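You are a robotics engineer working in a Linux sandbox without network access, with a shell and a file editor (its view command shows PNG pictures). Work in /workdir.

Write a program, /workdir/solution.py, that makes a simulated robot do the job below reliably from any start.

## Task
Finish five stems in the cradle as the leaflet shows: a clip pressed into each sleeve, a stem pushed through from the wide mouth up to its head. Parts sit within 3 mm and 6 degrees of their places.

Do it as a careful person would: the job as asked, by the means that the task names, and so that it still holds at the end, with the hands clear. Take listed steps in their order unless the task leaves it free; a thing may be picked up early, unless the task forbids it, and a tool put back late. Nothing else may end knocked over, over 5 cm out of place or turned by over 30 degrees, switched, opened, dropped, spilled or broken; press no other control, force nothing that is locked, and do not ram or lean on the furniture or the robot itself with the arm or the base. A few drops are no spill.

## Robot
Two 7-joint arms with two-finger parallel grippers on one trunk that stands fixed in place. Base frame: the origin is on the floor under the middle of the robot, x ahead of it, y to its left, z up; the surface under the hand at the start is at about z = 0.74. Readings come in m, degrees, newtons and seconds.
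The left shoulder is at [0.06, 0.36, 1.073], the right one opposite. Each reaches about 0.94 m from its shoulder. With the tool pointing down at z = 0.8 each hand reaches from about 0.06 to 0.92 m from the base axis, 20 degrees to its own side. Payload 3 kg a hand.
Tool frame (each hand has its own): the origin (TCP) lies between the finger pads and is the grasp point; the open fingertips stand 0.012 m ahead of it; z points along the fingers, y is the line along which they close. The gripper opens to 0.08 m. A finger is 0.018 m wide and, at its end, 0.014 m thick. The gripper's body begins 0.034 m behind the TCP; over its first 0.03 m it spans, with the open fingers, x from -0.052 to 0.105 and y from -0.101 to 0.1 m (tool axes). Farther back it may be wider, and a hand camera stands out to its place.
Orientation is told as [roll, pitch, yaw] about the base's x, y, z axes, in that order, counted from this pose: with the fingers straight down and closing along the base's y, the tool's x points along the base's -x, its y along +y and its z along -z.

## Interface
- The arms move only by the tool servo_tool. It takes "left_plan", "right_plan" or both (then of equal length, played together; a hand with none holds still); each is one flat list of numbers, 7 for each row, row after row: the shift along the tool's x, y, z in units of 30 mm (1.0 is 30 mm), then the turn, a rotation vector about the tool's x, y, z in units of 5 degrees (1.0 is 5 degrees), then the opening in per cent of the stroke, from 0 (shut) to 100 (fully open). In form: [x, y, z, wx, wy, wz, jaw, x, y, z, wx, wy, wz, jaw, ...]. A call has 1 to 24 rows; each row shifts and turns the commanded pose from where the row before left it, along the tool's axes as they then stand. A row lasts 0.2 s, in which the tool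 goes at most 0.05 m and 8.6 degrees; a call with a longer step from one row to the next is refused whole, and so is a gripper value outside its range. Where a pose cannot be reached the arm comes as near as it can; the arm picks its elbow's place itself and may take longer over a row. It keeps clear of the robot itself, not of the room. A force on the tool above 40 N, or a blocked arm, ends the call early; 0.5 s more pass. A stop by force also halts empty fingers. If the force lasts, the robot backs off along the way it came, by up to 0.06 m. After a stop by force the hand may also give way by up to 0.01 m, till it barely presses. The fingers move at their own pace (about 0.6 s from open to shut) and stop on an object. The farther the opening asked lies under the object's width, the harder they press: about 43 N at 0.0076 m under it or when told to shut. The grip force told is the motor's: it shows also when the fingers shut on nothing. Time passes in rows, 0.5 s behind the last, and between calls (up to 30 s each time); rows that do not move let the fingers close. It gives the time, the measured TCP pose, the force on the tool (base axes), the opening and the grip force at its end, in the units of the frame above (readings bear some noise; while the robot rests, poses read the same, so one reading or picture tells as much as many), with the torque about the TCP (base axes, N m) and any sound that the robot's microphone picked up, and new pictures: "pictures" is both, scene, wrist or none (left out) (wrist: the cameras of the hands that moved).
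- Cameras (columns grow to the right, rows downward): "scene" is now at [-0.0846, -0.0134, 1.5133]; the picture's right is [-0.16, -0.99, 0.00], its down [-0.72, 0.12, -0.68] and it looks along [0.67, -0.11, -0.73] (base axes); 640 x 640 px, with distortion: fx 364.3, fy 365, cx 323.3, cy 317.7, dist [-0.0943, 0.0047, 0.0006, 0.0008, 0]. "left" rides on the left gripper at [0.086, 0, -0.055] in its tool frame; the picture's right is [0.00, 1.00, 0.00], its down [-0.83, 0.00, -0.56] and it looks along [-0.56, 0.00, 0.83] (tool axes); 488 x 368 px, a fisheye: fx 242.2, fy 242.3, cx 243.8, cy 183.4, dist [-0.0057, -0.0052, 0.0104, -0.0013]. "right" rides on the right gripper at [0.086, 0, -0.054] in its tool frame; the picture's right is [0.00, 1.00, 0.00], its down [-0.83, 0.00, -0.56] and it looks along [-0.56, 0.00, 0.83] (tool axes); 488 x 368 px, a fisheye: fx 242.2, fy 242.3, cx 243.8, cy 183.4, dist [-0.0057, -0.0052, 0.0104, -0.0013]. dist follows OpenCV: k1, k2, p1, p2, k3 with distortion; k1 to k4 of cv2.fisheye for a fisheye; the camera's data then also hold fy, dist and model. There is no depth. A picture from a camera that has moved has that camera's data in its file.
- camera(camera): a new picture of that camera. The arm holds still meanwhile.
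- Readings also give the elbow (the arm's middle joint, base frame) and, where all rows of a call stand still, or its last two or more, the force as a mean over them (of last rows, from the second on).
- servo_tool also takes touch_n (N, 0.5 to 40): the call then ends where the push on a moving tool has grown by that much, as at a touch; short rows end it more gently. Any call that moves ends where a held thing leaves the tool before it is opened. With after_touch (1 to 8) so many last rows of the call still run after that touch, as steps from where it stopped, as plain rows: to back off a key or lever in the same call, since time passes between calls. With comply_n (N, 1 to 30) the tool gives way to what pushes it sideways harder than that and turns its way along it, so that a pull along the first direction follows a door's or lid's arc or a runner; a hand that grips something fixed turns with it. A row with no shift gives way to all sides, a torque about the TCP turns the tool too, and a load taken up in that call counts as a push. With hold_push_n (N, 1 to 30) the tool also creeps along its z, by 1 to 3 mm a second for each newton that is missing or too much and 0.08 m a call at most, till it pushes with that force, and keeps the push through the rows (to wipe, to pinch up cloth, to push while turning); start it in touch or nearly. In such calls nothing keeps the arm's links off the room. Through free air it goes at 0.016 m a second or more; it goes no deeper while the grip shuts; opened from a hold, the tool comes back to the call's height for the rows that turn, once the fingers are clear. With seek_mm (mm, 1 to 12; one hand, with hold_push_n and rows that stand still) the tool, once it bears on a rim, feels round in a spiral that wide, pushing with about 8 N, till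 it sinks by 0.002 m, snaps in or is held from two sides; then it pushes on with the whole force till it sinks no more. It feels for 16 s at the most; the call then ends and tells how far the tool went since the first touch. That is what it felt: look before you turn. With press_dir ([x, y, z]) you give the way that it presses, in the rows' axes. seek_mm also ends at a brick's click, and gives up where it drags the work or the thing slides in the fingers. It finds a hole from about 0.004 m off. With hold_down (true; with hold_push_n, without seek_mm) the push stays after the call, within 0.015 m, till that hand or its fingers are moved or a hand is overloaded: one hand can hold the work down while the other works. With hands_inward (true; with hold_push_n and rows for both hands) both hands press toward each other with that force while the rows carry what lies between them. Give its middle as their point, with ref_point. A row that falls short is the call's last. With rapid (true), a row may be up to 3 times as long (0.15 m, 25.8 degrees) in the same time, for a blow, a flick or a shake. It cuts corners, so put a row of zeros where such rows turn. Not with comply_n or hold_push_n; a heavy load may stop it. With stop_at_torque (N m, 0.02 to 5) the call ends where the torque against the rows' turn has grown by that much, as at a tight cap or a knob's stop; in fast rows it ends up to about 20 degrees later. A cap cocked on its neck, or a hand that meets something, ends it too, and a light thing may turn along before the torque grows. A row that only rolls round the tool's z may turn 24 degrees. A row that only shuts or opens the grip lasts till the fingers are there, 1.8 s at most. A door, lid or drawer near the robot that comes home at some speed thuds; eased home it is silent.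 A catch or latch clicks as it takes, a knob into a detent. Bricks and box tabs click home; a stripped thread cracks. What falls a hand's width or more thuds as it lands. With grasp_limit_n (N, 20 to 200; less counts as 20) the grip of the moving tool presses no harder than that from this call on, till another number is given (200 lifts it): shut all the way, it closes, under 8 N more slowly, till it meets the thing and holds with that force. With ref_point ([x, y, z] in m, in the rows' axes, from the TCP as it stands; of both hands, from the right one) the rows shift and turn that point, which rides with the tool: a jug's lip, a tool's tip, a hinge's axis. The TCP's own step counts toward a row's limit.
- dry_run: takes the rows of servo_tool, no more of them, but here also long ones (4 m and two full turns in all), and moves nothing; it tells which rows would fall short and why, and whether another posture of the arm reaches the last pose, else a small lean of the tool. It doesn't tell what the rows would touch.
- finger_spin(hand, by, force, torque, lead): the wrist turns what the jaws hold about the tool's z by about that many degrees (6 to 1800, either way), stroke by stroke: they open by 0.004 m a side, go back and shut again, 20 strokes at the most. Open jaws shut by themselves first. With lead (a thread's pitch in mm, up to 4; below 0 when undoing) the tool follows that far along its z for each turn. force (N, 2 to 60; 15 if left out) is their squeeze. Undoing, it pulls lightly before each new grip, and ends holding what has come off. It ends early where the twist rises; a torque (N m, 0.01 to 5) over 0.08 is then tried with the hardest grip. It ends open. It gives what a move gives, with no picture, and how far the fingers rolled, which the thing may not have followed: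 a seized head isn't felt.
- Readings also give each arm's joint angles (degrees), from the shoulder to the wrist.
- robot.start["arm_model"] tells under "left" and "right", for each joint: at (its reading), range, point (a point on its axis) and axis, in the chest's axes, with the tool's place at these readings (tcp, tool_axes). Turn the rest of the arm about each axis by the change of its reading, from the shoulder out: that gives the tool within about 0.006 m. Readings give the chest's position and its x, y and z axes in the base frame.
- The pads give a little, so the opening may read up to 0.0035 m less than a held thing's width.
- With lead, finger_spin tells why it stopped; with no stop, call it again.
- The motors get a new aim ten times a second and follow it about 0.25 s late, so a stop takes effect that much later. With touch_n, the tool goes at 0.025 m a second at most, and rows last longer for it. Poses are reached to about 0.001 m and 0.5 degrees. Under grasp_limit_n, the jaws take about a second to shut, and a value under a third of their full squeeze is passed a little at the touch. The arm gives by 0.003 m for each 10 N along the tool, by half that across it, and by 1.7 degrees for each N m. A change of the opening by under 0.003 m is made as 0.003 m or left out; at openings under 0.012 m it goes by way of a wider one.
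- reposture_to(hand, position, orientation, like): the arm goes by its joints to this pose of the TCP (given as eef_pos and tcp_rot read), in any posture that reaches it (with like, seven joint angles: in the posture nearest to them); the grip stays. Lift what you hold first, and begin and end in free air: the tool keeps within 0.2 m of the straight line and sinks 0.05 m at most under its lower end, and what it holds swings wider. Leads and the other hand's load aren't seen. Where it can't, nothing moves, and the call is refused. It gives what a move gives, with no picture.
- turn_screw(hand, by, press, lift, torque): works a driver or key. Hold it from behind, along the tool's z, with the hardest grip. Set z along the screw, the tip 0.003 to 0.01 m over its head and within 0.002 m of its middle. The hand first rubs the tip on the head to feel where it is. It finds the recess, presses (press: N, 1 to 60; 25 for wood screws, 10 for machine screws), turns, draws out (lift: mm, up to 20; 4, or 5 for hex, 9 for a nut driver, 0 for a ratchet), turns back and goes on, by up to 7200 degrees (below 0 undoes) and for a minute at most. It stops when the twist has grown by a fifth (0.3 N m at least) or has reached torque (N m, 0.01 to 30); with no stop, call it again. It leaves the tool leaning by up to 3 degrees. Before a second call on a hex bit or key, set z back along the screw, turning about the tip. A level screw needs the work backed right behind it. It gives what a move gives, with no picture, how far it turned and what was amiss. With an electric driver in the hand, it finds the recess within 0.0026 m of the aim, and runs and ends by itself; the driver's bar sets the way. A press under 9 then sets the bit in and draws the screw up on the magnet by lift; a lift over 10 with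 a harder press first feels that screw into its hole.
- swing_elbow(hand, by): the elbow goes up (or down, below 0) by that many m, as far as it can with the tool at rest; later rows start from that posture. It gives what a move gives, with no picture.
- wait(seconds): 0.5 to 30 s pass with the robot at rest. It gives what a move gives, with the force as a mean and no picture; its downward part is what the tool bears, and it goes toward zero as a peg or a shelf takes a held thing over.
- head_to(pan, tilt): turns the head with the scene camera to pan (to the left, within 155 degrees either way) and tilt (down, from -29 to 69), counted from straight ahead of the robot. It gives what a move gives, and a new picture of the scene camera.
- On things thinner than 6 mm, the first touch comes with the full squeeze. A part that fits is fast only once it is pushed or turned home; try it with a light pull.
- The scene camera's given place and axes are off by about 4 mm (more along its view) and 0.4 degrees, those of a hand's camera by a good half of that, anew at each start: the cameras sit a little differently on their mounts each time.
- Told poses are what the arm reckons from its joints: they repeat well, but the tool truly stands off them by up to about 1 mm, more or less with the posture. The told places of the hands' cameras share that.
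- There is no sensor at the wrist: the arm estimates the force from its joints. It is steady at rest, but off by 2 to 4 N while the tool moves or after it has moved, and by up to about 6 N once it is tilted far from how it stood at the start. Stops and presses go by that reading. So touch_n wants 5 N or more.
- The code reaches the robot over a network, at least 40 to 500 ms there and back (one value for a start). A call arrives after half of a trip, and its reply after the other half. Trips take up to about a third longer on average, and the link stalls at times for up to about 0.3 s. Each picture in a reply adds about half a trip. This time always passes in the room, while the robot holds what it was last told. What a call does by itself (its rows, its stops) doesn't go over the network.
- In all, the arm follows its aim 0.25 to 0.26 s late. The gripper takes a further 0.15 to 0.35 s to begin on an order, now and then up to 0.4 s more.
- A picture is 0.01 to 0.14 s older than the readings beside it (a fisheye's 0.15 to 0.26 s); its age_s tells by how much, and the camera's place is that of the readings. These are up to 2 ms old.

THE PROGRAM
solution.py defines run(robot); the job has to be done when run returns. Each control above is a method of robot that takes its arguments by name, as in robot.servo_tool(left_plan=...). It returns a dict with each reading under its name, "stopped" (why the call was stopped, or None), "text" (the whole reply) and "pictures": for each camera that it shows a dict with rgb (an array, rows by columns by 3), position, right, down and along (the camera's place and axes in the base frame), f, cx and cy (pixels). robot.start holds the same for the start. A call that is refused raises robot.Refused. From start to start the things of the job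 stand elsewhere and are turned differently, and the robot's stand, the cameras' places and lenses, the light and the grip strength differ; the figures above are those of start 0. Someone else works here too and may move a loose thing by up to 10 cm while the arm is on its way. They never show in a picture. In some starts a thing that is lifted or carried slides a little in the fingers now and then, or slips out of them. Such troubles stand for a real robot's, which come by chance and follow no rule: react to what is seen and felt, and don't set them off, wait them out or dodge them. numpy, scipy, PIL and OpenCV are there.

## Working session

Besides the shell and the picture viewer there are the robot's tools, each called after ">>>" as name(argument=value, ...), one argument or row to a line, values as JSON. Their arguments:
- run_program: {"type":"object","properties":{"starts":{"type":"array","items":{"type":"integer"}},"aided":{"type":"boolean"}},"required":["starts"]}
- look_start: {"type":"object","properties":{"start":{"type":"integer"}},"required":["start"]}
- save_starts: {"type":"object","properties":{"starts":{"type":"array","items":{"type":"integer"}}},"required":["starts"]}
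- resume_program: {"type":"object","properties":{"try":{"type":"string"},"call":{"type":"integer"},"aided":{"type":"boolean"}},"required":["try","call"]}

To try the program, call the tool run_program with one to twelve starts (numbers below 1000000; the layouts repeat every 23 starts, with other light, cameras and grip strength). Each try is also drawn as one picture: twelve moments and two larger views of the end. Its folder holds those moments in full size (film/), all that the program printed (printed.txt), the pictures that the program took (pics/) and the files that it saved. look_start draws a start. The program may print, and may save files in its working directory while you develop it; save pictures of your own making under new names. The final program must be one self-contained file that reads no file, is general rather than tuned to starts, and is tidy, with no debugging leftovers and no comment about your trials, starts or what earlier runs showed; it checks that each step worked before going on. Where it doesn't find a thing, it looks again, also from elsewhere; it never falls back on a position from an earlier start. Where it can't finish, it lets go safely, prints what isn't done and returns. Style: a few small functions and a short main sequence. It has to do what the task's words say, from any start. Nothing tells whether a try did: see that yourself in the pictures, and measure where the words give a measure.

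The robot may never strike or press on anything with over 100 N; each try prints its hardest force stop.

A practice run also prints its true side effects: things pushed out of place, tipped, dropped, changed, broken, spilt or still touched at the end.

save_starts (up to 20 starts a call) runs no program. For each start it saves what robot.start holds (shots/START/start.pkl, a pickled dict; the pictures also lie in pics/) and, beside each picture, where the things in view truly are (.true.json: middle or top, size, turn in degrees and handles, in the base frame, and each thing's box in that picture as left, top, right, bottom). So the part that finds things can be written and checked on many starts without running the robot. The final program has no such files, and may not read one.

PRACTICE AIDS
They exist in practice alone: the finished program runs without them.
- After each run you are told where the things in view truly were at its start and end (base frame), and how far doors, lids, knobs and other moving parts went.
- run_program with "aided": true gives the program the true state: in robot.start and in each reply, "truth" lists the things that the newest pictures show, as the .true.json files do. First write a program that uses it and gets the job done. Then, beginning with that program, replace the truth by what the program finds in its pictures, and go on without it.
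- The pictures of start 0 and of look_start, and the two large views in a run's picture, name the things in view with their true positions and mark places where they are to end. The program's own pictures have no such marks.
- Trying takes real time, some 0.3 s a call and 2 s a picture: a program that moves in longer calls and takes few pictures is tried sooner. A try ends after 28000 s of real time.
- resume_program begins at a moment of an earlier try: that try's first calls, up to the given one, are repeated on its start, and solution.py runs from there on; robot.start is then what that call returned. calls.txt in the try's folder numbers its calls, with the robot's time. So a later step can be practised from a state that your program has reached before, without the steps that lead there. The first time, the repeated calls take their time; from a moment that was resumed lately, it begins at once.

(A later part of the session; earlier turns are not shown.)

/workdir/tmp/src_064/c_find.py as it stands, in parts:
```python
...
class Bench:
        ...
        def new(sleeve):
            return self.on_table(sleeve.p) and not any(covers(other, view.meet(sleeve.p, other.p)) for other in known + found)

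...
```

View /workdir/runs/068_start86/film.png

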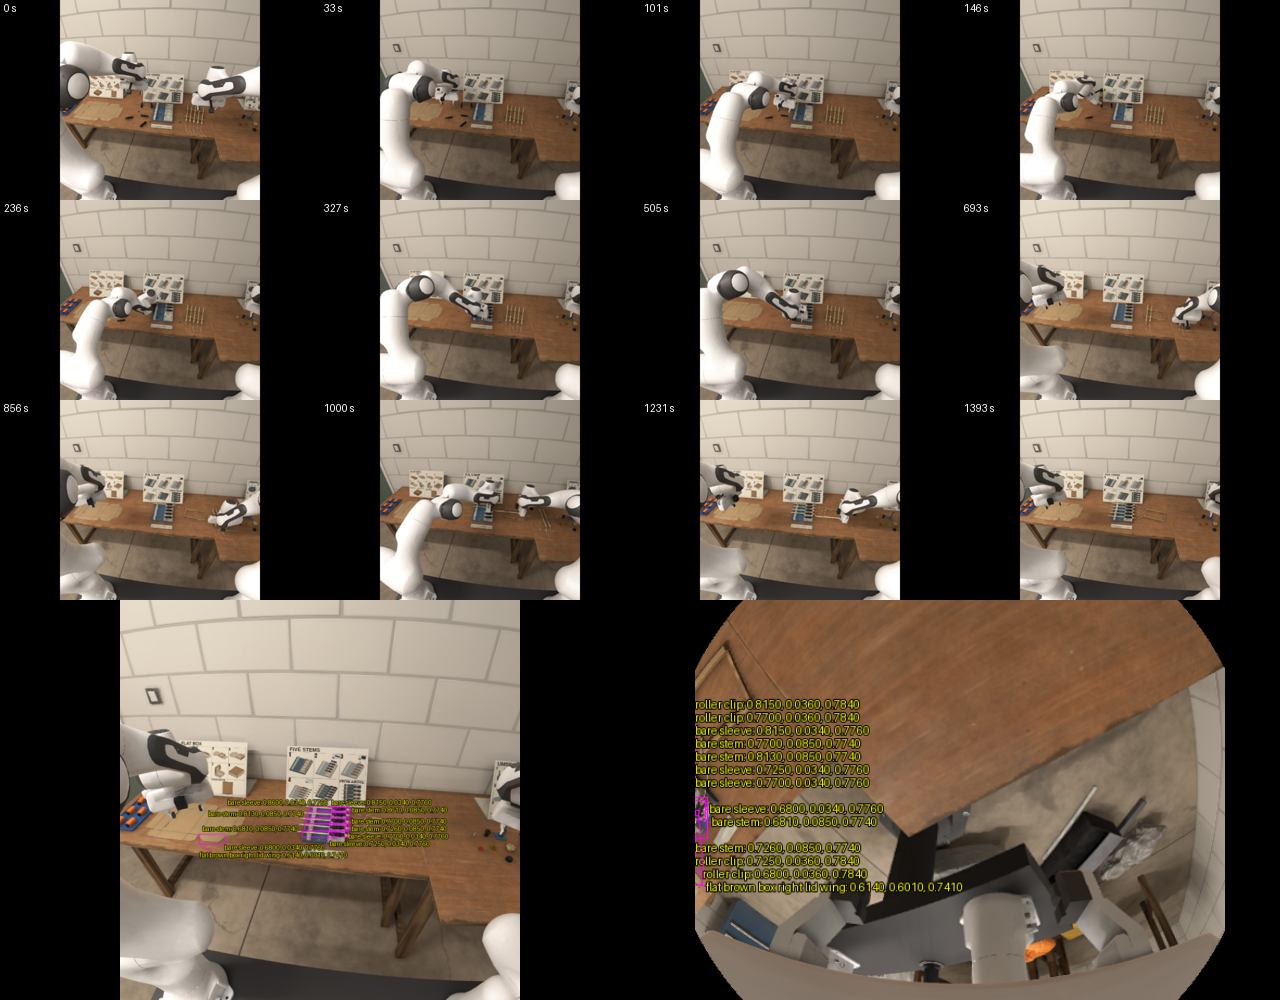

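View /workdir/runs/068_start92/film.png

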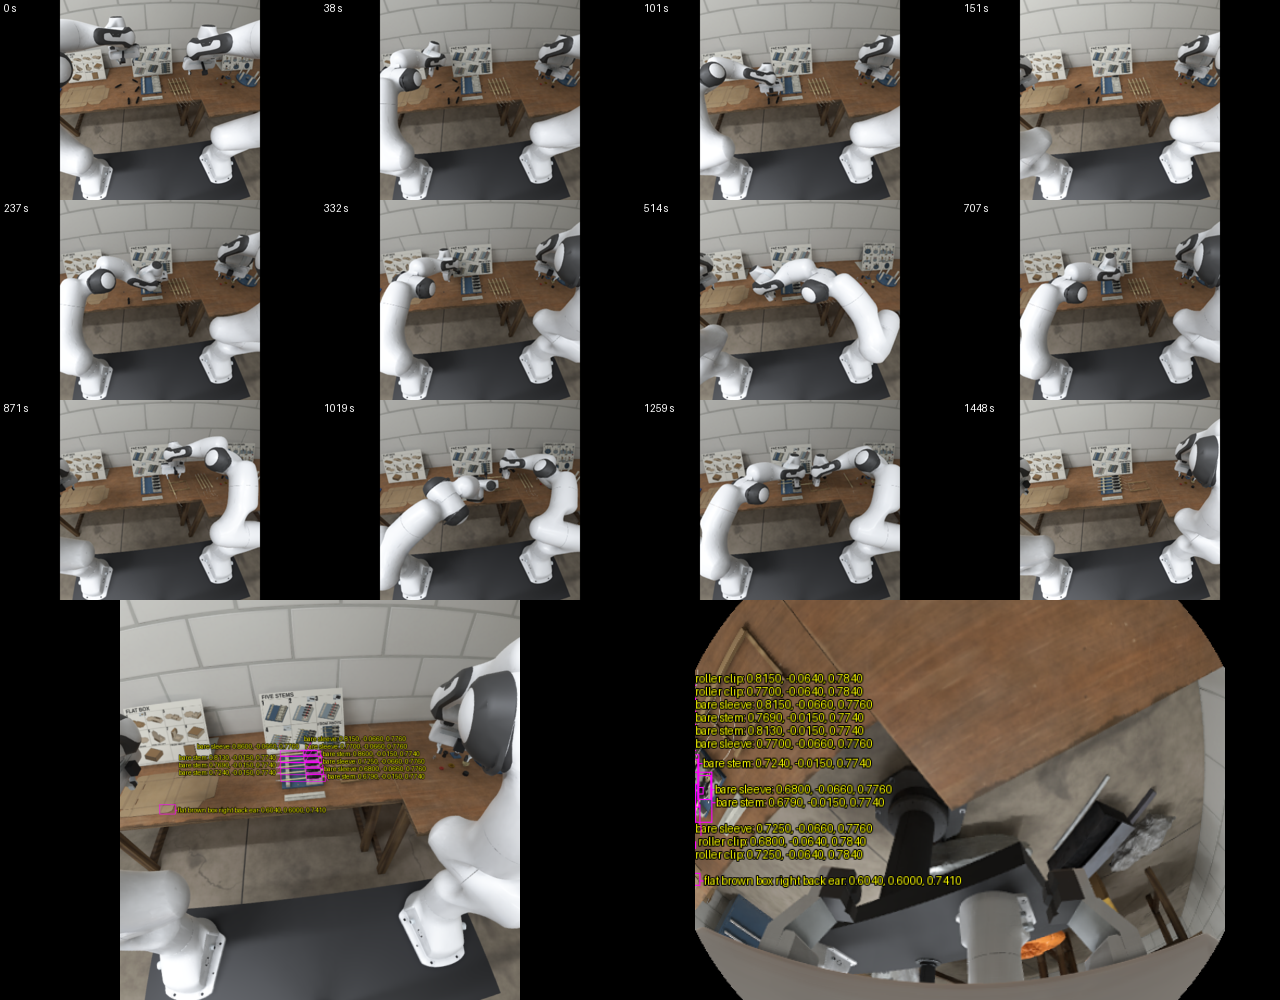

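```bash
cd /workdir && grep -n "print(" solution.py; sed -n 1,40p solution.py; echo ...; sed -n 1770,1832p solution.py; for s in 86 87 88 89 90 91 92 93 94 95; do cmp solution.py runs/068_start$s/solution.py && echo -n "same "; echo "$s pics: $(ls runs/068_start$s/pics/*.png | wc -l)"; done
```

```text
1828:        print(f'Not finished: {trouble}. Not in place: {undone or "all parts"}.')
"""Finishes five stems in the cradle: sleeves into the seats, a clip into each sleeve, then a stem through each.

Everything is found in the pictures of the hand cameras. Lengths are in mm and angles in degrees,
in the base frame unless a thing's own frame is named.
"""
import contextlib
import itertools
from dataclasses import dataclass, replace

import cv2
import numpy as np
from scipy.ndimage import distance_transform_edt, maximum_filter, minimum_filter
from scipy.spatial.transform import Rotation

UP = np.array([0.0, 0.0, 1.0])
FINGERS_DOWN = np.diag([-1.0, 1.0, -1.0])
TABLE, FRONT = 740.0, 565.0


# ---------------------------------------------------------------- geometry

def turn(axes, angles):
    return Rotation.from_euler(axes, angles, degrees=True).as_matrix()


def attitude(angles):
    """Tool axes for (yaw, lean, roll). A positive lean raises the camera's side of the hand."""
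    return turn('ZXY', np.asarray(angles, float)[..., [0, 2, 1]]) @ FINGERS_DOWN


def angles_of(axes, rough_yaw):
    yaw, roll, lean = Rotation.from_matrix(axes @ FINGERS_DOWN).as_euler('ZXY', degrees=True)
    return np.array([rough_yaw + wrap(yaw - rough_yaw), lean, roll])


def unit(vector):
    return vector / np.linalg.norm(vector, axis=-1, keepdims=True)


def wrap(angle):
...
    hand = move.hand
    rig.park(rig.left)
    if hand.holds():
        hand.go(np.r_[start[:2], hand.aim[2]], step=8)
        swing_stem(hand, *move.start)
    hand.let_go()
    rig.bench.note([move.part])


def insert_stem(rig, stations):
    """Pushes a stem through the sleeve of the first of these stations, till its head is seen to be home."""
    station, sleeve = stations[0], stations[0].sleeve
    move = fetch_stem(rig, sleeve)
    start = move.end[0] + stem_in(sleeve, READY).p - move.goal.p
    try:
        if not swing_stem(move.hand, start, move.end[1]):
            raise Mishap
        thread(rig, move, sleeve, start)
    except Mishap:
        put_back(rig, move, start)
        raise
    bring_home(rig, station, push_on(move, sleeve))


# ---------------------------------------------------------------- the job

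STEPS = {'sleeve': seat_sleeve, 'clip': press_clip, 'stem': insert_stem}
CHECKS = {'clip': check_sleeves, 'stem': check_stems}


def missing(bench):
    """For each kind of part that is not yet in everywhere, in the leaflet's order: the stations that lack it."""
    lacking = {kind: [station for station in bench.stations if not getattr(station, kind)] for kind in STEPS}
    return {kind: stations for kind, stations in lacking.items() if stations}


def assemble(rig):
    mishaps = 0
    while todo := missing(rig.bench):
        kind = next(iter(todo))
        try:
            STEPS[kind](rig, todo[kind])
            if kind in CHECKS and kind not in missing(rig.bench):
                CHECKS[kind](rig)
        except Mishap:
            mishaps += 1
            if mishaps > 15:
                raise Unfinished(f'the {kind} step keeps going wrong')
            recover(rig)


def run(robot):
    rig = Rig(robot)
    try:
        rig.survey()
        assemble(rig)
    except Unfinished as trouble:
        undone = ', '.join(f'{len(stations)} {kind}(s)' for kind, stations in missing(rig.bench).items())
        print(f'Not finished: {trouble}. Not in place: {undone or "all parts"}.')
    for hand in sorted(rig.hands, key=lambda hand: hand.p[2]):
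        if hand.holds():
            lay_down(rig, hand)
        rig.park(hand)
same 86 pics: 103
same 87 pics: 111
same 88 pics: 96
same 89 pics: 87
same 90 pics: 92
same 91 pics: 103
same 92 pics: 104
same 93 pics: 103
same 94 pics: 90
same 95 pics: 100
```

```bash
cd /workdir && ls runs/068_start86/film; python - <<'E'
from PIL import Image, ImageDraw
import glob
S=list(range(86,96))
W=Image.new('RGB',(5*380,2*380))
for i,s in enumerate(S):
    f=sorted(glob.glob(f'runs/068_start{s}/film/*'))
    f=[x for x in f if x.endswith(('.png','.jpg'))]
    im=Image.open(f[-1]).convert('RGB')
    w,h=im.size
    c=im.crop((int(w*.28),int(h*.30),int(w*.78),int(h*.78))).resize((380,380),Image.LANCZOS)
    ImageDraw.Draw(c).text((4,4),f'{s} {f[-1].split("/")[-1]}',fill=(255,255,0))
    W.paste(c,((i%5)*380,(i//5)*380))
W.save('tmp/ends_068.png')
E
```

```text
00_0s.png
01_33s.png
02_101s.png
03_146s.png
04_236s.png
05_327s.png
06_505s.png
07_693s.png
08_856s.png
09_1000s.png
10_1231s.png
11_1393s.png
```

View /workdir/tmp/ends_068.png

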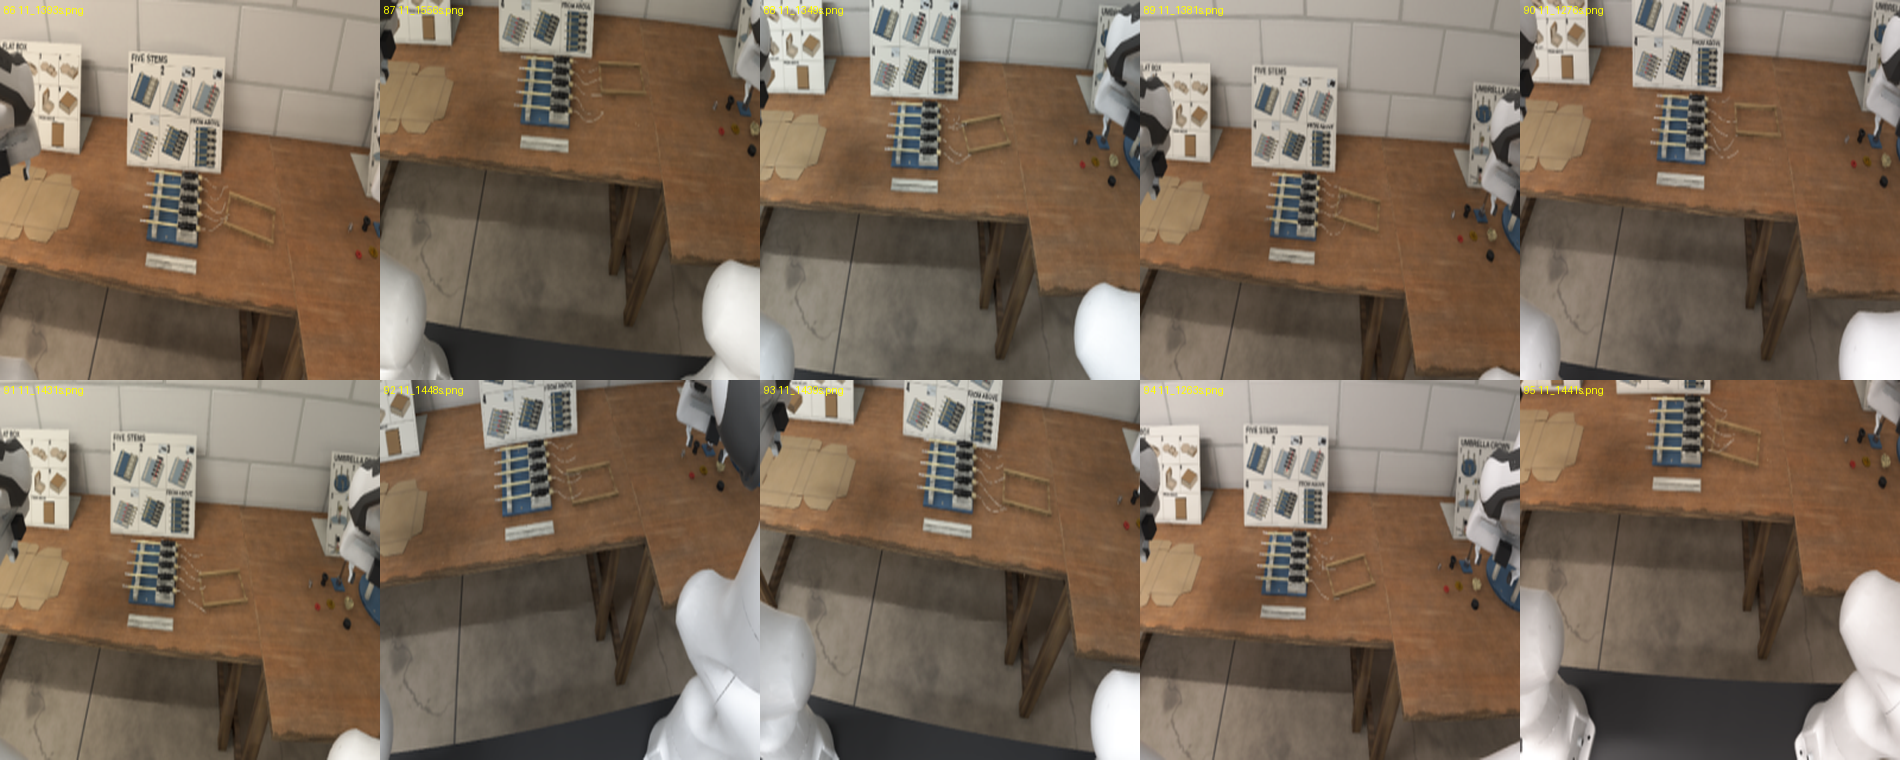

